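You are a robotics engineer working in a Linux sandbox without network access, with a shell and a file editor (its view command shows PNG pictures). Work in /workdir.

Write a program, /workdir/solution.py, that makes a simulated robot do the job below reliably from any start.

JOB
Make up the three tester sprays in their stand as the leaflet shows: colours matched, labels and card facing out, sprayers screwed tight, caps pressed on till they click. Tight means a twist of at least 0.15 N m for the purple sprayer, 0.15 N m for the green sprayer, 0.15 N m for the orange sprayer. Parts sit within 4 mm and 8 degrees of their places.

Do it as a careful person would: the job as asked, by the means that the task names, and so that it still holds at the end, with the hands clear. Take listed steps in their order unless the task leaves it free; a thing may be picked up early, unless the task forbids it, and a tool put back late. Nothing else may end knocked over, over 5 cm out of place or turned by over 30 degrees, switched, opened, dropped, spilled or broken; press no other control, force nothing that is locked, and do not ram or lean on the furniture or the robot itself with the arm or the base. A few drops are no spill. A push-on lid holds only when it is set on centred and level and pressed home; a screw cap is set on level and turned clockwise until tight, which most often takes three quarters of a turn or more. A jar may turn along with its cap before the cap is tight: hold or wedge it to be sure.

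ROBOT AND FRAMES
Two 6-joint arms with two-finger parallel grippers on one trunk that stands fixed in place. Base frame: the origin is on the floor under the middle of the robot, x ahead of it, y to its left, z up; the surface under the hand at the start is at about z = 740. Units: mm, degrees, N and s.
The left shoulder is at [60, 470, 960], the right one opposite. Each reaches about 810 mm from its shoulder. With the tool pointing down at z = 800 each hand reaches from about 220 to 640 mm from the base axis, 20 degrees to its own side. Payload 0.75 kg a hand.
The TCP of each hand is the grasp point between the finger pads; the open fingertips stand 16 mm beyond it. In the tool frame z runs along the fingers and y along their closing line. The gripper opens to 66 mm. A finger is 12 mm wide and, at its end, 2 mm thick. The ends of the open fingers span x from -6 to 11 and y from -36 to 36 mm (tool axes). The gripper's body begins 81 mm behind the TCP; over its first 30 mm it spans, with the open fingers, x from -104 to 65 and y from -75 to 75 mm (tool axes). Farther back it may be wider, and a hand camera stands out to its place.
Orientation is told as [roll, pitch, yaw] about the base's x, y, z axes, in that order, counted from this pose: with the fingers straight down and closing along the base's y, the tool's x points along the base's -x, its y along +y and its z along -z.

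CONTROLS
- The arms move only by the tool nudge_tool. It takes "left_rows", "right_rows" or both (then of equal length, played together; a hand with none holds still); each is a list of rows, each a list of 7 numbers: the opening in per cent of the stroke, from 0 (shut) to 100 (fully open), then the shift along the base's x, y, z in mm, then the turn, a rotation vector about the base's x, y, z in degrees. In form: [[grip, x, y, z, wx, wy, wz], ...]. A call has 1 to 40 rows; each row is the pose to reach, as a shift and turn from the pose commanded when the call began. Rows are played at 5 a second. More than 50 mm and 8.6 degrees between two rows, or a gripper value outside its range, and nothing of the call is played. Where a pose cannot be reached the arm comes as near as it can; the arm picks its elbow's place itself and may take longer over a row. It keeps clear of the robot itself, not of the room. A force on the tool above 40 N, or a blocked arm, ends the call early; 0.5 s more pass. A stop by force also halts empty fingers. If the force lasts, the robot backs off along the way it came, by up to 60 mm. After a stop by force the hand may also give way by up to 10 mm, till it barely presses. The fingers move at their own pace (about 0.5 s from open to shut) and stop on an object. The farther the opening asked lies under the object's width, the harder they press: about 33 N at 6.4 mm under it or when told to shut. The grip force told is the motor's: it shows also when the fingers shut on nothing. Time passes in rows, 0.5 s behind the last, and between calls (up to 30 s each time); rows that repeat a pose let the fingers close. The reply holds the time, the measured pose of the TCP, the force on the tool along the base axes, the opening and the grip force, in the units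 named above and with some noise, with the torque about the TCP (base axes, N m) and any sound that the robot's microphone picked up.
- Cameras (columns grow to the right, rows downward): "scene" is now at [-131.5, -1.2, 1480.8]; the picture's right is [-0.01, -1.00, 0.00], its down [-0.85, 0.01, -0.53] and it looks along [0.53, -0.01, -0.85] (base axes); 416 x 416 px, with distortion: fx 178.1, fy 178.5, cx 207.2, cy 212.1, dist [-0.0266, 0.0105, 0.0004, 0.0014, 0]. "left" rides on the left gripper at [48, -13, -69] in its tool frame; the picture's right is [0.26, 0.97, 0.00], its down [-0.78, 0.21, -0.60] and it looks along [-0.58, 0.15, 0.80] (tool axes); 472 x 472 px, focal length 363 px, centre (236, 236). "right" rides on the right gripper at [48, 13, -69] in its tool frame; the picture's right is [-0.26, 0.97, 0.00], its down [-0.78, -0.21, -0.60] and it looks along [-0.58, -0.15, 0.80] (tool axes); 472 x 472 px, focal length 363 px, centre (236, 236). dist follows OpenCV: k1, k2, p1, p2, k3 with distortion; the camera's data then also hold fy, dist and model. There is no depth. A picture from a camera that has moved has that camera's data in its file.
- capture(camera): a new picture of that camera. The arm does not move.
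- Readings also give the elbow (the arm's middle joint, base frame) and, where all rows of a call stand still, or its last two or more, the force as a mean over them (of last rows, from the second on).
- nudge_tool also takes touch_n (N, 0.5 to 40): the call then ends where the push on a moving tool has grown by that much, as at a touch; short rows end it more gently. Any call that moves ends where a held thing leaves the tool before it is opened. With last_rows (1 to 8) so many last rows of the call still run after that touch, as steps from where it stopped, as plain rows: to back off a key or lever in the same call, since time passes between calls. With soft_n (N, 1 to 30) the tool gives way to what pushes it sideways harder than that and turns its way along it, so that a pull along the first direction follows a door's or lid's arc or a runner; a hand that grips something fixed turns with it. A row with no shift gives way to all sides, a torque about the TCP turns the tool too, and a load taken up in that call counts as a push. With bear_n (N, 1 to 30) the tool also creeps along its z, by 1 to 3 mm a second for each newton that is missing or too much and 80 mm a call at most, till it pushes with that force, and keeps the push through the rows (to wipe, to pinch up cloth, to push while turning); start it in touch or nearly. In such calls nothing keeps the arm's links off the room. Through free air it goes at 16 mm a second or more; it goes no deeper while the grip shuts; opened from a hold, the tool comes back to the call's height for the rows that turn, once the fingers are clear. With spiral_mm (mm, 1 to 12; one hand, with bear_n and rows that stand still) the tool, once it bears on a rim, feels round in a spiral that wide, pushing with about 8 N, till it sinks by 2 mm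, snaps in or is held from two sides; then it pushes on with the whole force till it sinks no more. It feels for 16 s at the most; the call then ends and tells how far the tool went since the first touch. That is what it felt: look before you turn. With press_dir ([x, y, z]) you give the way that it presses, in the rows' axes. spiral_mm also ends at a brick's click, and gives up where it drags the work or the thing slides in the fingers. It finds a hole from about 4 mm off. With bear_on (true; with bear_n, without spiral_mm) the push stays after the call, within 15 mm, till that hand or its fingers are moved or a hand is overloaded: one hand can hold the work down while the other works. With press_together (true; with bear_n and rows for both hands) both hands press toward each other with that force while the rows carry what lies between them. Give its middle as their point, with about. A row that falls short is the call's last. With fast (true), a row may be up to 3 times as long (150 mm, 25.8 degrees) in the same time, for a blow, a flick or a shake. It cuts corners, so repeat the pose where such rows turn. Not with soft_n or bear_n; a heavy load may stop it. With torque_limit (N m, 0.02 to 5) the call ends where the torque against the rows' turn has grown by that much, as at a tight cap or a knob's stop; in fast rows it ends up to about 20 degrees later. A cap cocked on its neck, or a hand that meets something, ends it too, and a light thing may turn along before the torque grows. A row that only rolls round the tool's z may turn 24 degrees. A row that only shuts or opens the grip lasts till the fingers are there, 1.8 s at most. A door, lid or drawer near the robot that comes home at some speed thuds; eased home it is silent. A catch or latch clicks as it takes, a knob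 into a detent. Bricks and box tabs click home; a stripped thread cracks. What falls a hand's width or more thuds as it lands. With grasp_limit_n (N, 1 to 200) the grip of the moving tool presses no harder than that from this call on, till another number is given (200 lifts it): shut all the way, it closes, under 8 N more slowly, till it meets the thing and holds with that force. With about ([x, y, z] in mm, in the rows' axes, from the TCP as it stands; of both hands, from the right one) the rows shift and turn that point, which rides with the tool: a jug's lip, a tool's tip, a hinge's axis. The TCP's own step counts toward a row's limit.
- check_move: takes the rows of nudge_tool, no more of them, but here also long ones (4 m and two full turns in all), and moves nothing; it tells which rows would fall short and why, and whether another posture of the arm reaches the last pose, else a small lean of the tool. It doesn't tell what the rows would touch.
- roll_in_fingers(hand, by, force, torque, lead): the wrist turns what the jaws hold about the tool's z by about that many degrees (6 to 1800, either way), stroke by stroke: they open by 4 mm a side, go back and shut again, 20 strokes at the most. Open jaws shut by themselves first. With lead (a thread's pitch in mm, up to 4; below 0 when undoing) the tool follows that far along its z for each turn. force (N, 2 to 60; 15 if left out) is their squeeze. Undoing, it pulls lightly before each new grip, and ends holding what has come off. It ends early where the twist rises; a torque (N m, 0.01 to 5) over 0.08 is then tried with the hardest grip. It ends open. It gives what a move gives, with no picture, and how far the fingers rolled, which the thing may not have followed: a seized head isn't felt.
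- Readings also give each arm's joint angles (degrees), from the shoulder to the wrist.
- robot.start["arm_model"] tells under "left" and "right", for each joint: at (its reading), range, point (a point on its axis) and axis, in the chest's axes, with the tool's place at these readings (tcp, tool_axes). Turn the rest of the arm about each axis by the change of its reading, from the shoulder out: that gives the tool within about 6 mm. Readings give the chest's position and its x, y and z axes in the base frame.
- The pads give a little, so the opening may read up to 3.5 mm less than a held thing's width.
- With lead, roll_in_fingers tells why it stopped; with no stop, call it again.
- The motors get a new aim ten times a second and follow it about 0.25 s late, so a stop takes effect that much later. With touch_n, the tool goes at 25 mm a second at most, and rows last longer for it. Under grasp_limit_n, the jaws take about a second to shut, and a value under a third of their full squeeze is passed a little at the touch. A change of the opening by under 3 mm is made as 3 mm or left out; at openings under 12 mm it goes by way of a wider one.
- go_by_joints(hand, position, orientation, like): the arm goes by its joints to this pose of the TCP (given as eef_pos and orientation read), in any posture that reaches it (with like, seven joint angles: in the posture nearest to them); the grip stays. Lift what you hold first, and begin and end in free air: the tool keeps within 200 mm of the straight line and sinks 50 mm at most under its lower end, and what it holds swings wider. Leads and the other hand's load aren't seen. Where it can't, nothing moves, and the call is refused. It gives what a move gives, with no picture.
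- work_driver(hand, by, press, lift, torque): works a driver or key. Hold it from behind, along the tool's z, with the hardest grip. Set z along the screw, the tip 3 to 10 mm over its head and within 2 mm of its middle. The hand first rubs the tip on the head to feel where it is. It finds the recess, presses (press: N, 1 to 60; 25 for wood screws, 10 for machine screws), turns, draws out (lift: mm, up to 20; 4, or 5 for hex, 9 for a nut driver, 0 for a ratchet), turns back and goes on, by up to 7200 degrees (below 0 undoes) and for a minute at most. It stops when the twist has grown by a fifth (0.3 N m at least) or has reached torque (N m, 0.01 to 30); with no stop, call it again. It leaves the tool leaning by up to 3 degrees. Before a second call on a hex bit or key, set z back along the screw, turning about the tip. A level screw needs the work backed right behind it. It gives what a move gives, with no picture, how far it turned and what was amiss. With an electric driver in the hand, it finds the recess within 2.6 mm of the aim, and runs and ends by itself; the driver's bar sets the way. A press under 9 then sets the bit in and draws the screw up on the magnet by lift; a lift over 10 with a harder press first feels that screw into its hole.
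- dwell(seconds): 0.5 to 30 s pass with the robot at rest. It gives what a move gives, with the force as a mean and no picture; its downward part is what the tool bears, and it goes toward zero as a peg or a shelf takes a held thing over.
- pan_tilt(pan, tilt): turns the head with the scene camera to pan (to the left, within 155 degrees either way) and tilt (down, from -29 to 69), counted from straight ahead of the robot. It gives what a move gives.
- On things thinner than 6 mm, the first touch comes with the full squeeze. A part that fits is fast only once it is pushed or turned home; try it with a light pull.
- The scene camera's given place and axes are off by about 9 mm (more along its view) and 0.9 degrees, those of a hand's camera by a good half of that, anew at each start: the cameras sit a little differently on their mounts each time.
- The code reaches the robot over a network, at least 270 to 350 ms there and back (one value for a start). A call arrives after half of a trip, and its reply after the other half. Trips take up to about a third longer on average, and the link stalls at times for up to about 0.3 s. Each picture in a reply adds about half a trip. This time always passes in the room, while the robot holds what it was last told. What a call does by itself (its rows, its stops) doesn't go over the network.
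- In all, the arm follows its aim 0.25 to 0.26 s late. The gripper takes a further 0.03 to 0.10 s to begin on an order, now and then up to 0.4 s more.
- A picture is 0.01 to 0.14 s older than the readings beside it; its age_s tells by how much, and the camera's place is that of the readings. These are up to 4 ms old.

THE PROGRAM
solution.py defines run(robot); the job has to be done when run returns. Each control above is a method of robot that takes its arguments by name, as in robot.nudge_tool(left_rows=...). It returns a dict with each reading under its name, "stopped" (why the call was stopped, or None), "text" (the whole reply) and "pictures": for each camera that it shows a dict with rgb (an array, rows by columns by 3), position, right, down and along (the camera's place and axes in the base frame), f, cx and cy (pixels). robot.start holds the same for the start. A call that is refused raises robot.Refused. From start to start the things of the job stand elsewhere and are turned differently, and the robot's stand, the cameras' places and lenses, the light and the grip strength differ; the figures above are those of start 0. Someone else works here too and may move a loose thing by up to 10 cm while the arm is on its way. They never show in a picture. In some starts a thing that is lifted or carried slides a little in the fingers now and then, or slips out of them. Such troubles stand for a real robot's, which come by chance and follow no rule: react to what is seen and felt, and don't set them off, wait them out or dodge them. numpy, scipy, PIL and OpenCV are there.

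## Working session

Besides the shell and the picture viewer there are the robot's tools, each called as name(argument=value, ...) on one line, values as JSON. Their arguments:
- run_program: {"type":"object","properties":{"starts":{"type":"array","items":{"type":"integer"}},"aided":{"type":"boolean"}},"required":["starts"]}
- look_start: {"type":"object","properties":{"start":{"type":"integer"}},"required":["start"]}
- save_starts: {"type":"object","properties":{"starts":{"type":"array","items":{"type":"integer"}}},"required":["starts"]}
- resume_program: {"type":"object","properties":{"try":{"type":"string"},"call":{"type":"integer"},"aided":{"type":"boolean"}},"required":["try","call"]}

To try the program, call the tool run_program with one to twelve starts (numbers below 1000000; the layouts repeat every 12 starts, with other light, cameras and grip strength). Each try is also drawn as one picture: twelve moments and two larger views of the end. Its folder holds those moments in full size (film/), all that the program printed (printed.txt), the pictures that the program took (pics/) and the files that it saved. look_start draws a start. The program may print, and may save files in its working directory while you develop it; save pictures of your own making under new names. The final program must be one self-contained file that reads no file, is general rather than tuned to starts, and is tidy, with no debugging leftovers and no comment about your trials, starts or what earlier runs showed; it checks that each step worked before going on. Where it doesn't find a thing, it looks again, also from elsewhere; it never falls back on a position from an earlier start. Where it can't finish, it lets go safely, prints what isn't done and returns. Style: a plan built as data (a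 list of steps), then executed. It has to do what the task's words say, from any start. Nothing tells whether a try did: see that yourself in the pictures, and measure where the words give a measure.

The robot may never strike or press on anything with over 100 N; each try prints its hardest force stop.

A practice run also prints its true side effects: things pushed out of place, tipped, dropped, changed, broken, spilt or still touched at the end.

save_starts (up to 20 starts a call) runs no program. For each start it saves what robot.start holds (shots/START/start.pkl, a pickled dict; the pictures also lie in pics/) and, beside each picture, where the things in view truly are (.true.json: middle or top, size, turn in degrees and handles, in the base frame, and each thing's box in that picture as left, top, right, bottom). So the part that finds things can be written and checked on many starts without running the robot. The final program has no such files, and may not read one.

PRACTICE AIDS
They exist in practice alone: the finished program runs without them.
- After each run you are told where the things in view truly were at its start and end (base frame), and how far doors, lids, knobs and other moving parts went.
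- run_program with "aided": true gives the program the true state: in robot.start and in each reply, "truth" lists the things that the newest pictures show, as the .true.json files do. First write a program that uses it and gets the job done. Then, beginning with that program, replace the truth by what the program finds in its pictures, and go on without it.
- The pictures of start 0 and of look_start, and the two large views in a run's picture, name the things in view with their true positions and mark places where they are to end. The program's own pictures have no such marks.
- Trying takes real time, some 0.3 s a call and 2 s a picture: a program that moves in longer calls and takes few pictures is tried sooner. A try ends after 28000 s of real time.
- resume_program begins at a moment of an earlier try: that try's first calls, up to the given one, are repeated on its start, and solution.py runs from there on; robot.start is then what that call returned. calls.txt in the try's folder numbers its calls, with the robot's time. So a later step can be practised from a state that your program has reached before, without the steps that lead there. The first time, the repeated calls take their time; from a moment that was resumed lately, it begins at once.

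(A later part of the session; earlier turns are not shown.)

```bash
cd /workdir && cat src/a_kin.py src/b1_shape.py src/b2_models.py
```

```text
"""Makes up the three tester sprays in their stand.

Units are mm and degrees, in the base frame. Poses are 4 x 4 matrices.
"""
import collections
import contextlib
import copy
import functools
import itertools

import cv2
import numpy as np
from scipy import ndimage
from scipy.linalg import block_diag
from scipy.spatial import ConvexHull
from scipy.spatial.transform import Rotation

TABLE = 740.0
HANDS = ("left", "right")
COLOURS = ("purple", "green", "orange")
UP = np.array([0.0, 0.0, 1.0])


class Trouble(Exception):
    """A step did not work out."""


# ---------------------------------------------------------------- geometry

def turn_about(axis, angle):
    """Rotation matrices about base axis 0, 1 or 2, one for each angle."""
    angle = np.radians(angle)
    i, j = (axis + 1) % 3, (axis + 2) % 3
    R = np.zeros(np.shape(angle) + (3, 3))
    R[..., axis, axis] = 1
    R[..., i, i] = R[..., j, j] = np.cos(angle)
    R[..., j, i] = np.sin(angle)
    R[..., i, j] = -R[..., j, i]
    return R


def rx(angle):
    return turn_about(0, angle)


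def ry(angle):
    return turn_about(1, angle)


def rz(angle):
    return turn_about(2, angle)


def rot(vector):
    return Rotation.from_rotvec(vector, degrees=True).as_matrix()


def rotvec(R):
    return Rotation.from_matrix(R).as_rotvec(degrees=True)


def pose(p=(0, 0, 0), R=np.eye(3)):
    T = np.zeros(np.broadcast_shapes(np.shape(p)[:-1], np.shape(R)[:-2]) + (4, 4))
    T[..., :3, :3], T[..., :3, 3], T[..., 3, 3] = R, p, 1
    return T


def inv(T):
    return np.linalg.inv(T)


def carry(T, points):
    return np.asarray(points, float) @ np.swapaxes(T[..., :3, :3], -1, -2) + (
        T[..., None, :3, 3] if T.ndim > 2 else T[:3, 3])


def shifted(T, by):
    return pose(by) @ T


def nudged(T, twist):
    """T shifted, and turned about its own origin, along the outer axes."""
    return pose(T[:3, 3] + twist[:3], rot(twist[3:]) @ T[:3, :3])


def offset(T, origin):
    """The twist that nudges origin into T."""
    turn = T[..., :3, :3] @ np.swapaxes(origin[..., :3, :3], -1, -2)
    return np.concatenate([T[..., :3, 3] - origin[..., :3, 3], rotvec(turn)], -1)


def norm(v):
    return np.linalg.norm(v, axis=-1)


def unit(v):
    return np.asarray(v, float) / np.maximum(norm(v), 1e-9)[..., None]


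def angle(a, b):
    return np.degrees(np.arccos(np.clip(np.sum(unit(a) * unit(b), -1), -1, 1)))


def heading(v):
    return np.degrees(np.arctan2(v[..., 1], v[..., 0]))


def wrap(a):
    return (a + 180) % 360 - 180


def along(axis):
    """The least rotation that takes z to this axis."""
    return rz(heading(axis)) @ ry(angle(axis, UP)) @ rz(-heading(axis))


# -------------------------------------------------------------- kinematics

SHOULDER = {"left": np.array([60.0, 470, 960]), "right": np.array([60.0, -470, 960])}
SIDE = {"left": -1, "right": 1}
UPPER_ARM, CRANK, FOREARM, HAND = 305.85, 11.23, 300.0, 199.75
JOINT_LOW = np.array([-150.0, -90, 21, -165, 10, -170])
JOINT_HIGH = np.array([150.0, 71.5, 165, 165, 121, 170])
BENT = 30.0    # the least elbow angle at which the arm follows its aim well
MOUNT = {h: pose([47.82, 12.75 * s, -69.65], rz(14.83 * s) @ ry(-36.62) @ rz(90)) for h, s in SIDE.items()}


def links(hand, q):
    """Elbow, wrist and tool pose at the joint angles q."""
    waist, shoulder, elbow, roll, pitch, spin = np.moveaxis(np.asarray(q, float), -1, 0)
    e = SHOULDER[hand] + (rz(waist) @ ry(shoulder + CRANK))[..., 2] * UPPER_ARM
    forearm = rz(waist) @ ry(shoulder + elbow)
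    w = e + forearm[..., 2] * FOREARM
    R = forearm @ rz(roll) @ ry(pitch) @ rz(spin)
    return e, w, pose(w + R[..., 2] * HAND, R)


def forward(hand, q):
    return links(hand, q)[2]


def inverse(hand, T):
    """Joint angles for tool poses; out of reach, the elbow comes out straight."""
    w = T[..., :3, 3] - T[..., :3, 2] * HAND - SHOULDER[hand]
    d = norm(w)
    u, v = (np.degrees(np.arccos(np.clip((a * a + d * d - b * b) / (2 * a * d), -1, 1)))
            for a, b in ((UPPER_ARM, FOREARM), (FOREARM, UPPER_ARM)))
    waist, shoulder, elbow = heading(w), angle(w, UP) - u - CRANK, u + v + CRANK
    M = np.swapaxes(rz(waist) @ ry(shoulder + elbow), -1, -2) @ T[..., :3, :3]
    spin = np.degrees(np.arctan2(M[..., 2, 1], -M[..., 2, 0]))
    return np.stack([waist, shoulder, elbow, heading(M[..., 2]), angle(M[..., 2], UP), spin], -1)


def leeway(q):
    """Degrees left to the nearest joint limit."""
    return np.minimum(q - JOINT_LOW, JOINT_HIGH - q).min(-1)


def jacobian(hand, q, rider=np.eye(4)):
    """The twist of a frame that rides on the tool, for one degree of each joint."""
    return offset(forward(hand, q + 0.01 * np.eye(6)) @ rider, forward(hand, q) @ rider).T / 0.01


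def aim_camera(hand, eye, target, spin):
    """The tool pose whose camera looks from eye at target."""
    ahead = unit(np.subtract(target, eye))
    out = rz(heading(np.subtract(eye, SHOULDER[hand])) + spin)[:, 0]
    down = unit(out - ahead * (out @ ahead))
    return pose(eye, np.transpose([np.cross(down, ahead), down, ahead])) @ inv(MOUNT[hand])


# ------------------------------------------------------------------ shapes

GREY, RED = 3, 4    # picture channels after those of the three colours


class Shape:
    """Convex solids, and the edges that a picture shows of them."""
    FACES = 20

    def __init__(self):
        self.planes = np.zeros((0, self.FACES, 4))
        self.blocks = np.zeros((0, 7))    # middle, half sizes, radius of the upright corners
        self.edges = np.zeros((0, 7))     # point, direction, channel
        self.limbs = []                   # x, y, radius, lower z, upper z, channel

    def solid(self, corners, radius=0.0):
        planes = np.unique(ConvexHull(corners).equations.round(4), axis=0)
        self.planes = np.r_[self.planes, [np.resize(planes, (self.FACES, 4))]]
        low, high = np.min(corners, 0), np.max(corners, 0)
        self.blocks = np.r_[self.blocks, [[*(high + low) / 2, *(high - low) / 2, radius]]]

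    def line(self, a, b, channel=GREY, pitch=5):
        a, b = np.array(a, float), np.array(b, float)
        n = max(2, round(norm(b - a) / pitch))
        points = a + (b - a) * np.linspace(0.5 / n, 1 - 0.5 / n, n)[:, None]
        self.edges = np.r_[self.edges, np.c_[points, np.tile([*unit(b - a), channel], (n, 1))]]

    def loop(self, corners, channel=GREY):
        for a, b in zip(corners, np.roll(corners, 1, axis=0)):
            self.line(a, b, channel)

    def frame(self, xs, ys, z):
        self.loop([(xs[0], ys[0], z), (xs[1], ys[0], z), (xs[1], ys[1], z), (xs[0], ys[1], z)])

    def patch(self, x, ys, zs, channel):
        self.loop([(x, ys[0], zs[0]), (x, ys[1], zs[0]), (x, ys[1], zs[1]), (x, ys[0], zs[1])], channel)

    def ring(self, radius, z, channel=GREY, at=(0, 0), n=28):
        R = rz(np.arange(n) * 360 / n)
        self.edges = np.r_[self.edges, np.c_[R[..., 0] * radius + [*at, z], R[..., 1], np.full(n, channel)]]

    def box(self, xs, ys, zs, top=True, sides=True):
        self.solid(list(itertools.product(xs, ys, zs)))
        if top:
            self.frame(xs, ys, zs[1])
        for corner in itertools.product(xs, ys) if sides else ():
            self.line((*corner, zs[0]), (*corner, zs[1]))

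    def cylinder(self, radius, zs, channel=GREY, rims=(0, 1)):
        around = rz(np.arange(16) * 22.5)[..., 0] * radius
        self.solid(np.concatenate([around + z * UP for z in zs]), radius)
        self.limbs.append((0, 0, radius, *zs, channel))
        for k in rims:
            self.ring(radius, zs[k], channel)

    def outline(self, eye):
        """The edges with the limbs of the round sides, as seen from eye."""
        edges = [self.edges]
        for x, y, radius, low, high, channel in self.limbs:
            to_eye = eye - [x, y, 0]
            swing = np.degrees(np.arccos(min(1, radius / max(norm(to_eye[:2]), 1e-6))))
            n = max(3, round((high - low) / 3))
            for side in (-swing, swing):
                edge = np.tile([*(rz(heading(to_eye) + side)[:, 0] * radius + [x, y, 0]), 0, 0, 1, channel], (n, 1))
                edge[:, 2] = np.linspace(low, high, n + 2)[1:-1]
                edges.append(edge)
        return np.concatenate(edges)

    def hides(self, points, eye, grow=-0.25):
        """Which of the points the solids hide from eye."""
        ray, middles = eye - points, self.blocks[:, :3]
        share = np.clip(np.einsum("nsi,ni->ns", middles - points[:, None], ray) / norm(ray)[:, None] ** 2, 0, 1)
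        passing = norm(points[:, None] + share[..., None] * ray[:, None] - middles)
        n, s = np.nonzero(passing < norm(self.blocks[:, 3:6]) + max(grow, 0))
        planes = self.planes[s]
        start = np.einsum("kfi,ki->kf", planes[..., :3], points[n]) + planes[..., 3] - grow
        slope = np.einsum("kfi,ki->kf", planes[..., :3], ray[n]) + 1e-9
        enter = np.where(slope < 0, -start / slope, 0).max(1, initial=0)
        leave = np.where(slope > 0, -start / slope, 1).min(1, initial=1)
        hidden = np.zeros(len(points), bool)
        hidden[n[enter < leave]] = True
        return hidden

    def distance(self, points):
        """How far the points are from the solids; below zero inside."""
        nearest = np.full(len(points), np.inf)
        for block in self.blocks:
            x, y, z = (abs(points - block[:3]) - block[3:6] + [block[6], block[6], 0]).T
            flat = np.hypot(np.maximum(x, 0), np.maximum(y, 0)) + np.minimum(np.maximum(x, y), 0) - block[6]
            apart = np.hypot(np.maximum(flat, 0), np.maximum(z, 0)) + np.minimum(np.maximum(flat, z), 0)
            nearest = np.minimum(nearest, apart)
        return nearest

    def bounds(self):
        return (self.blocks[:, :3] - self.blocks[:, 3:6]).min(0), (self.blocks[:, :3] + self.blocks[:, 3:6]).max(0)

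    def waist(self):
        """The middle height of a round shape's coloured part."""
        painted = [limb[3:5] for limb in self.limbs if limb[5] != GREY]
        return (np.min(painted) + np.max(painted)) / 2


def finger_shape(side):
    """A finger in the tool frame, with its inner tip at y = 0."""
    shape, mirror = Shape(), np.array([1, side, 1])
    shape.solid(mirror * [(-1.2, 0, 15.4), (8.6, 0, 15.4), (-1.2, 2, 15.4), (8.6, 2, 15.4), (-24.6, 6.5, -50),
                          (21.8, 6.5, -50), (-24.6, 30.6, -50), (21.8, 30.6, -50)])
    shape.solid(mirror * np.array(list(itertools.product((-30, 28), (6, 31), (-75, -41)))))
    for a, b in (((0, 0, 15.4), (7.4, 0, 15.4)), ((-1.2, 0, 15.4), (-13.86, 3.5, -20)),
                 ((8.56, 2, 15.4), (15.72, 17.47, -20))):
        shape.line(mirror * a, mirror * b, pitch=2)
    return shape


def palm_shape():
    shape = Shape()
    for extent in (((-26, 19), (-80, 80), (-105, -77)), ((-115, -20), (-25, 25), (-134, -80)),
                   ((28, 70), (-29, 29), (-100, -65)), ((-42, 42), (-55, 55), (-240, -100))):
        shape.box(*extent, False, False)
    return shape


def limb_shape():
    shape = Shape()
    shape.cylinder(42, (-30, 330), rims=())
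    return shape


FINGER, PALM, LIMB = {side: finger_shape(side) for side in (-1, 1)}, palm_shape(), limb_shape()
POCKET_YS, POCKET_FLOOR, POCKET_TOP = (75.0, 0.0, -75.0), 6.0, 30.0
SLOT_X, SLOT_FLOOR, SLOT_TOP = 51.2, 83.0, 102.0
FOOT_FLOOR = 5.0
NECK_TOP, FLANGE, COLLAR_TOP = 92.0, 36.0, 23.8


def stand_shape(colours):
    """Its origin is on the table under the middle pocket, and it faces -x."""
    shape = Shape()
    shape.box((-36.2, 61.8), (-115.1, 115.1), (0, 3.6), sides=False)
    for side in (-1, 1):
        shape.box((0, 24), (side * 115, side * 137.1), (0, 3), False, False)
        shape.ring(4.8, 5.4, at=(11.9, side * 127.1), n=12)
    for y, colour in zip(POCKET_YS, colours):
        for wall in ((23.5, 27), (-27, -23.5)):
            shape.box(wall, (y - 27, y + 27), (0, POCKET_TOP), False, False)
            shape.box((-27, 27), np.add(wall, y), (0, POCKET_TOP), False, False)
        for half in (23.5, 27):
            shape.frame((-half, half), (y - half, y + half), POCKET_TOP)
        shape.patch(-27.3, (y - 23.4, y + 23.4), (8.4, 25.8), colour)
    shape.box((45, 57.2), (-59.7, 59.7), (0, 83))
    shape.box((46.3, 56), (-55.5, 55.5), (83, SLOT_TOP))
    shape.frame((48.8, 53.5), (-53, 53), SLOT_TOP)
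    return shape


def foot_shape():
    shape = Shape()
    shape.box((-14.4, 14.4), (-58.4, 58.4), (0, 2.8), sides=False)
    shape.box((-4.8, 4.8), (-55.6, 55.6), (2.8, 24))
    return shape


def rack_shape(half_width, height, bore):
    shape = Shape()
    shape.box((-84.8, 84.8), (-half_width, half_width), (0, height))
    for x in (-60, 0, 60):
        shape.ring(bore, height, at=(x, 0), n=16)
    return shape


def card_shape():
    shape = Shape()
    shape.box((-0.5, 0.5), (-50, 50), (0, 55), False, False)
    shape.patch(-0.6, (-49.9, 49.9), (27.8, 54), RED)
    shape.patch(0.6, (-50, 50), (0, 55), GREY)
    for a, b in itertools.pairwise([(-50, 27), (-50, 0), (50, 0), (50, 27)]):
        shape.line((-0.6, *a), (-0.6, *b))
    return shape


def bottle_shape(colour):
    """Its label faces -x and follows the round corners."""
    shape, flat, corner = Shape(), 12.3, 8.7
    middles = [rz(a) @ [flat, flat, 0] for a in (0, 90, 180, 270)]
    shape.solid([m + rz(90 * k + a)[:, 0] * corner + z * UP
                 for k, m in enumerate(middles) for a in (0, 30, 60, 90) for z in (0, 70)], corner)
    shape.limbs += [(*m[:2], corner, 6, 64, GREY) for m in middles]
    shape.cylinder(11.3, (76, NECK_TOP), rims=(1,))
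    shape.ring(8.5, NECK_TOP)
    if colour is not None:
        bend = [(-19.9, 17.1), (-21.3, 13), (-21.3, -13), (-19.9, -17.1)]
        shape.loop([(*xy, 26.3) for xy in bend] + [(*xy, 63.6) for xy in bend[::-1]], colour)
    return shape


def cartridge_shape(colour):
    shape = Shape()
    shape.cylinder(7.6, (3, FLANGE), colour, rims=(0,))
    shape.cylinder(10.55, (FLANGE, 44), colour)
    shape.cylinder(5.7, (0, 3), colour, rims=(0,))
    return shape


def sprayer_shape(colour):
    """Its origin is in the collar's open end."""
    shape = Shape()
    shape.cylinder(15.5, (0, COLLAR_TOP), colour)
    shape.cylinder(9.65, (COLLAR_TOP, 30), rims=(1,))
    shape.cylinder(7, (30, 43.4), rims=(1,))
    shape.cylinder(2.0, (-57, 0), rims=())
    return shape


def cap_shape(colour):
    """Its origin is in the open end."""
    shape = Shape()
    shape.cylinder(13.0, (0, 25), colour)
    return shape


SHAPES = {("foot", None): foot_shape(), ("low rack", None): rack_shape(18, 22, 8.3), ("card", None): card_shape(),
          ("high rack", None): rack_shape(22, 60, 4), ("stand", None): stand_shape((0, 1, 2)),
          ("bottle", None): bottle_shape(None)}
SHAPES.update({(kind, colour): make(colour) for colour in range(3) for kind, make in (
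    ("bottle", bottle_shape), ("cartridge", cartridge_shape), ("sprayer", sprayer_shape), ("cap", cap_shape))})
```

```bash
cd /workdir && cat src/b3_view.py src/c_calib.py
```

```text
# ---------------------------------------------------------------- pictures

class View:
    """A picture of a hand camera, with the pose that the arm read for it."""

    def __init__(self, hand, picture, gap):
        self.hand, self.gap, self.rgb = hand, gap, picture["rgb"]
        self.f, self.centre = picture["f"], np.array([picture["cx"], picture["cy"]]) - 0.5
        axes = np.transpose([picture["right"], picture["down"], picture["along"]])
        self.T = pose(picture["position"], Rotation.from_matrix(axes).as_matrix())
        self.tool = self.T @ inv(MOUNT[hand])
        self.q = inverse(hand, self.tool)
        self.channels, self.hues, self.tints, self.bold = split_colours(self.rgb)
        self.other_arm = []

    @property
    def eye(self):
        return self.T[:3, 3]

    def project(self, points):
        c = (points - self.eye) @ self.T[:3, :3]
        return c[..., :2] / np.maximum(c[..., 2:], 1e-3) * self.f + self.centre

    def rays(self, pixels):
        flat = (np.asarray(pixels, float) - self.centre) / self.f
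        return unit(np.concatenate([flat, np.ones_like(flat[..., :1])], -1) @ self.T[:3, :3].T)

    def frames(self, pixels, margin=4):
        return ((pixels > margin) & (pixels < np.array(self.rgb.shape[1::-1]) - 1 - margin)).all(-1)

    def fingers(self):
        return finger_bodies(self.tool, self.gap)

    def shows(self, points, bodies, own=None):
        """Which points are in the picture, and hidden neither by the bodies nor by the robot."""
        shown = self.frames(self.project(points))
        for body in self.fingers() + self.other_arm + bodies:
            if shown.any() and body.may_hide(points[shown], self.eye):
                back, grow = inv(body.T), -0.25 if body.shape is own else 0.8
                shown[shown] = ~body.shape.hides(carry(back, points[shown]), carry(back, self.eye), grow)
        return shown

    def clear(self):
        """A map that is 1 where the fingers leave the view free."""
        size = self.rgb.shape[1::-1]
        coarse = np.stack(np.meshgrid(*(np.arange(3.5, n, 8) for n in size)), -1)
        free = np.ones(coarse.shape[:2], bool)
        for finger in self.fingers():
            back = inv(finger.T)
            far = carry(back, self.eye + 300 * self.rays(coarse).reshape(-1, 3))
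            free &= ~finger.shape.hides(far, carry(back, self.eye), 1.5).reshape(free.shape)
        return cv2.resize(free.astype(np.uint8), size, interpolation=cv2.INTER_NEAREST)

    def bare(self, bodies, margin):
        """A map that is 1 where neither the fingers nor the bodies, grown by the margin, cover the picture."""
        bare = self.clear.copy()
        for body, block in ((body, block) for body in bodies for block in body.shape.blocks):
            corners = carry(body.T, block[:3] + (block[3:6] + margin) * list(itertools.product((-1, 1), repeat=3)))
            if ((corners - self.eye) @ self.T[:3, 2]).min() > 10:
                cv2.fillConvexPoly(bare, cv2.convexHull(self.project(corners).astype(np.int32)), 0)
        return bare

    def pick(self, image, pixels):
        """The image's values at the pixels, and 0 outside it."""
        inside = self.frames(pixels, 0)
        column, row = np.moveaxis(np.where(inside[..., None], pixels, 0).round().astype(int), -1, 0)
        return image[row, column] * inside

    def sample(self, pixels, channel):
        return ndimage.map_coordinates(self.channels[channel], [pixels[..., 1], pixels[..., 0]], float, 1, "nearest") / 1000


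def split_colours(rgb):
    """Channels purple, green, orange, grey, red in thousandths of the table's brightness; maps of strong and of pale hues."""
    smooth = cv2.GaussianBlur(rgb.astype(np.float32), (0, 0), 0.7)
    light = smooth.mean(2)
    pale = smooth[(light > np.percentile(light, 60)) & (np.ptp(smooth, axis=2) < 0.45 * light)]
    white = np.median(pale, axis=0) if len(pale) else np.full(3, light.max())
    r, g, b = np.moveaxis(smooth / white, 2, 0)
    grey = np.sqrt((r + g + b) / 3 + 0.02) * 1.6
    channels = (1000 * np.array([1.6 * (b - g), 1.6 * (g - b), r - b, grey, 1.2 * (r - g)])).astype(np.int16)
    hue, purity, value = np.moveaxis(cv2.cvtColor(np.dstack([r, g, b]).astype(np.float32), cv2.COLOR_RGB2HSV), 2, 0)
    hues, tints = np.full((2,) + light.shape, GREY, np.uint8)
    for channel, middle, spread, least in ((0, 266, 24, 0.27), (1, 102, 25, 0.33), (2, 26, 12, 0.48), (RED, 358, 12, 0.5)):
        alike = (abs(wrap(hue - middle)) < spread) & (purity * value > 0.1)
        hues[alike & (purity > least)] = tints[alike & (purity > least * 0.45)] = channel
    return channels, hues, tints, cv2.dilate(((purity > 0.3) | (value < 0.45)).astype(np.uint8), np.ones((7, 7)))


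class Body:
    """A thing with a shape and a pose."""

    def __init__(self, kind, colour, T, shape=None):
        self.kind, self.colour, self.T = kind, colour, T
        self.shape = shape or SHAPES[kind, colour]

    def __str__(self):
        return self.kind if self.colour is None else f"{COLOURS[self.colour]} {self.kind}"

    @property
    def p(self):
        return self.T[:3, 3]

    @property
    def axis(self):
        return self.T[:3, 2]

    @property
    def middle(self):
        return carry(self.T, np.mean(self.shape.bounds, 0))

    @property
    def core(self):
        """The middle of its first solid."""
        return carry(self.T, self.shape.blocks[0, :3])

    @property
    def radius(self):
        return norm(np.subtract(*self.shape.bounds)) / 2

    def may_hide(self, points, eye):
        rays, to_middle = unit(points - eye), self.middle - eye
        return bool((norm(np.cross(rays, to_middle)) < self.radius + 1).any())

    def at(self, T):
        return Body(self.kind, self.colour, T, self.shape)


def finger_bodies(tool, gap):
    return [Body("finger", None, tool @ pose([0, side * gap / 2, 0]), FINGER[side]) for side in (-1, 1)]


class Edges:
    """A body's edges in one view, matched with the steps that the picture has near them."""

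    def __init__(self, body, view, others):
        self.body, self.view = body, view
        edges = body.shape.outline(carry(inv(body.T), view.eye))
        others = [b for b in others if b is not body]
        self.shown = view.shows(carry(body.T, edges[:, :3]), [body] + others, body.shape)
        self.local = edges[self.shown]

    def locate(self):
        """Places the edges in the picture."""
        view, T = self.view, self.body.T
        self.local = self.body.shape.outline(carry(inv(T), view.eye))[self.shown]
        self.points = carry(T, self.local[:, :3])
        self.pixels = view.project(self.points)
        self.tangent = unit(view.project(self.points + 0.1 * self.local[:, 3:6] @ T[:3, :3].T) - self.pixels)
        self.normal = self.tangent[:, ::-1] * [1, -1]

    def steps(self, reach):
        """How steep the picture is across each edge, within reach pixels to either side."""
        self.locate()
        self.across = np.arange(-reach - 1, reach + 1.01, 0.5)
        grid = (self.pixels[:, None, None] + self.across[:, None, None] * self.normal[:, None, None]
                + np.array([-1.5, 0, 1.5])[:, None] * self.tangent[:, None, None])
        profile = np.zeros(grid.shape[:2])
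        for channel in np.unique(self.local[:, 6]):
            rows = self.local[:, 6] == channel
            profile[rows] = self.view.sample(grid[rows], int(channel)).mean(2)
        self.across = self.across[2:-2]
        return abs(profile[:, 4:] - profile[:, :-4])

    def match(self, reach):
        steep = self.steps(reach + 1)
        peak = (steep[:, 1:-1] >= steep[:, :-2]) & (steep[:, 1:-1] > steep[:, 2:])
        worth = peak * np.minimum(steep[:, 1:-1], 0.25) * np.exp(-(self.across[1:-1] / (0.8 * reach)) ** 2)
        rows, k = np.arange(len(steep)), worth.argmax(1) + 1
        before, top, after = (steep[rows, k + d] for d in (-1, 0, 1))
        place = self.across[k] + 0.25 * np.clip((after - before) / np.maximum(2 * top - before - after, 1e-6), -1, 1)
        self.found = self.pixels + place[:, None] * self.normal
        self.trust = peak.any(1) * np.clip((top - 0.025) / 0.12, 0, 1)

    def misses(self):
        """Pixels between the edges and their matches, and their change with a twist of the body."""
        self.locate()
        view = self.view
        c = (self.points - view.eye) @ view.T[:3, :3]
        slope = np.c_[self.normal, -np.sum(self.normal * c[:, :2], 1) / c[:, 2]] @ view.T[:3, :3].T * view.f / c[:, 2:]
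        return np.sum((self.pixels - self.found) * self.normal, 1), slope

    def twist_rows(self, slope, origin):
        return np.c_[slope, np.radians(np.cross(self.points - origin, slope))]

    def weights(self, miss, reach):
        """Weak and stray matches count little, and no single view counts without bound."""
        weight = self.trust / (1 + (miss / (0.5 * reach)) ** 2) ** 2
        return 4 * weight / (1 + weight.sum() / 60)

    def agreement(self):
        """For each edge point, how clearly the picture has a step right there (0 to 1)."""
        self.match(3)
        return self.trust * np.exp(-(self.misses()[0] / 1.3) ** 2)


def fit_together(guesses, views, others, reaches, play=0.0):
    """Moves bodies till their edges lie on those in the views, and tells how well each then agrees.

    guesses pairs each body with how far it may be off: six figures, or a 6 x 6 information matrix.
    The views after the first may be off by play.
    """
    bodies, starts = zip(*((body, body.T) for body, _ in guesses))
    eyes, first = [view.T for view in views], 6 * len(bodies)
    info = block_diag(*(np.diag(np.power(s, -2.0)) if np.ndim(s) == 1 else s for _, s in guesses),
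                      np.diag(np.repeat([1e-3] + [play + 1e-3] * (len(views) - 1), 3) ** -2))
    x = np.zeros(len(info))
    for step, reach in enumerate(reaches):
        if step % 2 == 0:
            seen = [(i, k, Edges(body, view, others)) for i, body in enumerate(bodies) for k, view in enumerate(views)]
            seen = [(i, k, edges) for i, k, edges in seen if len(edges.local) >= 8]
        for _, _, edges in seen:
            edges.match(reach)
        for _ in range(2):
            H, g = info.copy(), info @ x
            for i, k, edges in seen:
                miss, slope = edges.misses()
                rows, weight = np.zeros((len(miss), len(x))), edges.weights(miss, reach)
                rows[:, 6 * i:6 * i + 6] = edges.twist_rows(slope, bodies[i].p)
                rows[:, first + 3 * k:first + 3 * k + 3] = -slope
                H += rows.T @ (rows * weight[:, None])
                g += rows.T @ (weight * miss)
            x -= np.linalg.solve(H, g)
            for body, start, twist in zip(bodies, starts, x[:first].reshape(-1, 6)):
                body.T = nudged(start, twist)
            for view, eye, shift in zip(views, eyes, x[first:].reshape(-1, 3)):
                view.T = shifted(eye, shift)
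    agreements = [[edges.agreement() for i, _, edges in seen if bodies[i] is body] for body in bodies]
    for view, eye in zip(views, eyes):
        view.T = eye
    return [np.concatenate(agreement).mean() if agreement else 0.0 for agreement in agreements]


def fit(body, views, others, spread, reaches=(6, 4, 2.5, 2), play=0.0):
    return fit_together([(body, spread)], views, others, reaches, play)[0]

# ------------------------------------------------------------- calibration

class Calibration:
    """What the readings are off by.

    x holds six joint offsets and the twist of the camera on its mount for each arm, then the stand's
    shift and turn, the trunk's height and lean over the table, and the reading error of each of the newest views.
    """
    SPREAD = np.array([1.0, 1, 1, 2.5, 2.5, 2.5, 5, 5, 5, 0.6, 0.6, 0.6] * 2 + [10, 10, 5, 5, 0.5, 0.5])
    DRIFT = np.array([0.01, 0.02, 0.02, 0.03, 0.03, 0.03, 0, 0, 0, 0, 0, 0] * 2 + [0] * 6)
    READING = np.array([0.15, 0.15, 0.15, 0.04, 0.04, 0.04])
    PIVOT = np.array([500, 0, TABLE])
    KEPT = len(SPREAD)

    def __init__(self):
        self.x, self.info = np.zeros(self.KEPT), np.diag(self.SPREAD ** -2)
        self.mean, self.views = self.x.copy(), []

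    def joints(self, hand):
        return self.x[12 * HANDS.index(hand):][:6]

    def mount(self, hand):
        return nudged(MOUNT[hand], self.x[12 * HANDS.index(hand):][6:12])

    def trunk(self):
        return nudged(pose(self.PIVOT), np.r_[0, 0, self.x[27:30], 0]) @ pose(-self.PIVOT)

    def tool(self, hand, q):
        """Where the tool truly is at these joint readings."""
        return self.trunk() @ forward(hand, q + self.joints(hand))

    def angles(self, hand, T):
        """The joint readings at which the tool truly is there."""
        return inverse(hand, inv(self.trunk()) @ T) - self.joints(hand)

    def take_in(self, views):
        doubt = np.linalg.inv(self.info)[:self.KEPT, :self.KEPT] + np.diag(self.DRIFT ** 2)
        self.info = block_diag(np.linalg.inv(doubt), *[np.diag(self.READING ** -2)] * len(views))
        self.x = np.r_[self.x[:self.KEPT], np.zeros(6 * len(views))]
        self.mean, self.views = self.x.copy(), views
        self.place()

    def pose_view(self, view):
        view.tool = self.tool(view.hand, view.q)
        view.T = view.tool @ self.mount(view.hand)

    def place(self):
        """Gives the views their true poses; returns d(camera twist) / dx for each."""
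        J = np.zeros((len(self.views), 6, len(self.x)))
        for k, view in enumerate(self.views):
            arm, own = 12 * HANDS.index(view.hand), self.KEPT + 6 * k
            mount = self.mount(view.hand)
            view.T = nudged(self.tool(view.hand, view.q) @ mount, self.x[own:own + 6])
            view.tool = view.T @ inv(mount)
            J[k, :, arm:arm + 6] = jacobian(view.hand, view.q + self.joints(view.hand), mount)
            J[k, :3, arm + 6:arm + 9] = J[k, 3:, arm + 9:arm + 12] = view.tool[:3, :3]
            J[k, :3, 27:30] = np.transpose([UP, *np.radians(np.cross(np.eye(3)[:2], view.eye - self.PIVOT))])
            J[k, 3:5, 28:30] = np.eye(2)
            J[k, :, own:own + 6] = np.eye(6)
        return J

    def step(self, H, g):
        change = -np.linalg.solve(H + self.info, g + self.info @ (self.x - self.mean))
        self.x += change
        return change

    def settle(self, H):
        self.mean, self.info = self.x.copy(), self.info + H
        self.place()

    def from_edges(self, stand, others, reaches):
        """Refines all by the edges of the fingers and of the stand."""
        index = np.arange(len(self.x))
        of_mount, free = (index < 24) & (index % 12 >= 6), [0, 1, 5]
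        for reach in reaches:
            H, g = np.zeros_like(self.info), np.zeros_like(self.x)
            for view, J in zip(self.views, self.place()):
                for body in view.fingers() + [stand]:
                    edges = Edges(body, view, others if body is stand else [])
                    if len(edges.local) < 12:
                        continue
                    edges.match(reach)
                    miss, slope = edges.misses()
                    rows = -edges.twist_rows(slope, view.eye) @ (J if body is stand else J * of_mount)
                    if body is stand:
                        rows[:, 24:27] = edges.twist_rows(slope, stand.p)[:, free]
                    weight = edges.weights(miss, reach) * (1 if body is stand else 0.1)
                    H += rows.T @ (rows * weight[:, None])
                    g += rows.T @ (weight * miss)
            stand.T = nudged(stand.T, self.step(H, g)[24:27] @ np.eye(6)[free])
        self.settle(H)

    def from_features(self):
        """Bundle adjustment over the image features that several views share; returns their places."""
        found = [features(v) for v in self.views]
        for gate, ratio, scale in ((0.25, 0.75, 30.0), (0.008, 0.85, 2.0)):
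            self.place()
            tracks = link_features(self.views, found, gate, ratio)
            if len(tracks) < 30:
                raise Trouble("the pictures have too few features to calibrate the cameras")
            H, cloud = self.adjust(found, tracks, scale)
        self.settle(H)
        return cloud

    def adjust(self, found, tracks, scale):
        which = np.array([i for t in tracks for i, _ in t])
        track = np.array([n for n, t in enumerate(tracks) for _ in t])
        seen = np.array([found[i][0][k] for t in tracks for i, k in t])
        firsts, focal = np.flatnonzero(np.diff(track, prepend=-1)), self.views[0].f

        def by_track(values):
            return np.add.reduceat(values, firsts)

        T = np.array([v.T for v in self.views])[which]
        rays = unit(np.einsum("nij,nj->ni", T[:, :3, :3], np.c_[seen, np.ones(len(seen))]))
        across = np.eye(3) - rays[:, :, None] * rays[:, None, :]
        X = np.linalg.solve(by_track(across) + 1e-6 * np.eye(3), by_track(across @ T[:, :3, 3:]))[..., 0]
        for k in range(8 + int(scale / 2)):
            J_views = self.place()
            T = np.array([v.T for v in self.views])[which]
            arm = X[track] - T[:, :3, 3]
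            c = np.einsum("nji,nj->ni", T[:, :3, :3], arm)
            depth = np.maximum(c[:, 2:], 50)
            miss = (c[:, :2] / depth - seen) * focal
            root = np.sqrt(2 * (c[:, 2] > 50) / (1 + (norm(miss) / max(0.5, scale * 0.7 ** k)) ** 2))[:, None, None]
            J_point = np.concatenate([np.tile(np.eye(2), (len(c), 1, 1)), -(c[:, :2] / depth)[..., None]], 2)
            J_point = root * J_point @ T[:, :3, :3].transpose(0, 2, 1) * focal / depth[..., None]
            J_camera = np.concatenate([-J_point, np.radians(np.cross(J_point, arm[:, None]))], 2)
            to_point = J_point.transpose(0, 2, 1)
            J, coupling = np.zeros((len(c), 2, len(self.x))), np.zeros((len(X), 3, len(self.x)))
            for i, J_view in enumerate(J_views):
                rows = which == i
                J[rows] = J_camera[rows] @ J_view
                coupling[track[rows]] += to_point[rows] @ J[rows]
            own = np.linalg.inv(by_track(to_point @ J_point) + 1e-4 * np.eye(3))
            follows, pull = own @ coupling, own @ by_track(to_point @ (root * miss[..., None]))
            J, follows, coupling = J.reshape(-1, len(self.x)), follows.reshape(-1, len(self.x)), coupling.reshape(-1, len(self.x))
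            H = J.T @ J - coupling.T @ follows
            change = self.step(H, J.T @ (root[..., 0] * miss).ravel() - coupling.T @ pull.ravel())
            X -= pull[..., 0] + (follows @ change).reshape(-1, 3)
        return H, X[by_track((norm(miss) < 1.0).astype(int)) >= 3]


def features(view):
    """Feature places on the plane at unit depth, with their descriptors."""
    grey = cv2.cvtColor(view.rgb, cv2.COLOR_RGB2GRAY)
    grey = np.clip(grey * (210 / np.percentile(grey, 92)), 0, 255).astype(np.uint8)
    mask = (ndimage.maximum_filter(grey, 11) > 70).astype(np.uint8)
    sift = cv2.SIFT_create(nfeatures=900, contrastThreshold=0.02, enable_precise_upscale=True)
    keys, words = sift.detectAndCompute(grey, mask)
    if words is None:
        return np.zeros((0, 2)), np.zeros((0, 128))
    return (np.array([k.pt for k in keys]) - view.centre) / view.f, np.sqrt(words / words.sum(1, keepdims=True))


def link_features(views, found, gate, ratio):
    """Tracks of matching features whose rays pass within gate (radians) of each other."""
    rays = [unit(np.c_[p, np.ones(len(p))] @ v.T[:3, :3].T) for v, (p, _) in zip(views, found)]
    parent = {}

    def root(a):
        while parent.setdefault(a, a) != a:
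            a = parent[a]
        return a

    for i, j in itertools.combinations(range(len(views)), 2):
        if min(len(rays[i]), len(rays[j])) < 10:
            continue
        base = unit(views[j].T[:3, 3] - views[i].T[:3, 3])
        apart = np.sqrt(np.maximum(2 - 2 * found[i][1] @ found[j][1].T, 0))
        best = apart.argmin(1)
        first, second = np.partition(apart, 1, axis=1)[:, :2].T
        a, b = rays[i], rays[j][best]
        good = (first < ratio * second) & (apart.argmin(0)[best] == np.arange(len(best)))
        good &= (abs(np.sum(unit(np.cross(base, a)) * b, 1)) < gate) & ((a - b) @ base > 0.03)
        good &= norm(found[i][0] - found[j][0][best]) > 0.01
        k = np.flatnonzero(good)
        if gate > 0.05:
            if len(k) < 10:
                continue
            agree = cv2.findEssentialMat(found[i][0][k], found[j][0][best[k]], np.eye(3), cv2.RANSAC, 0.999, 0.003)[1]
            if agree is None or agree.sum() < max(9, 0.5 * len(k)):
                continue
            k = k[agree.ravel() > 0]
        for m in k:
            parent[root((i, m))] = root((j, best[m]))
    tracks = {}
    for a in list(parent):
        tracks.setdefault(root(a), []).append(a)
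    return [t for t in tracks.values() if len({i for i, _ in t}) == len(t)]
```

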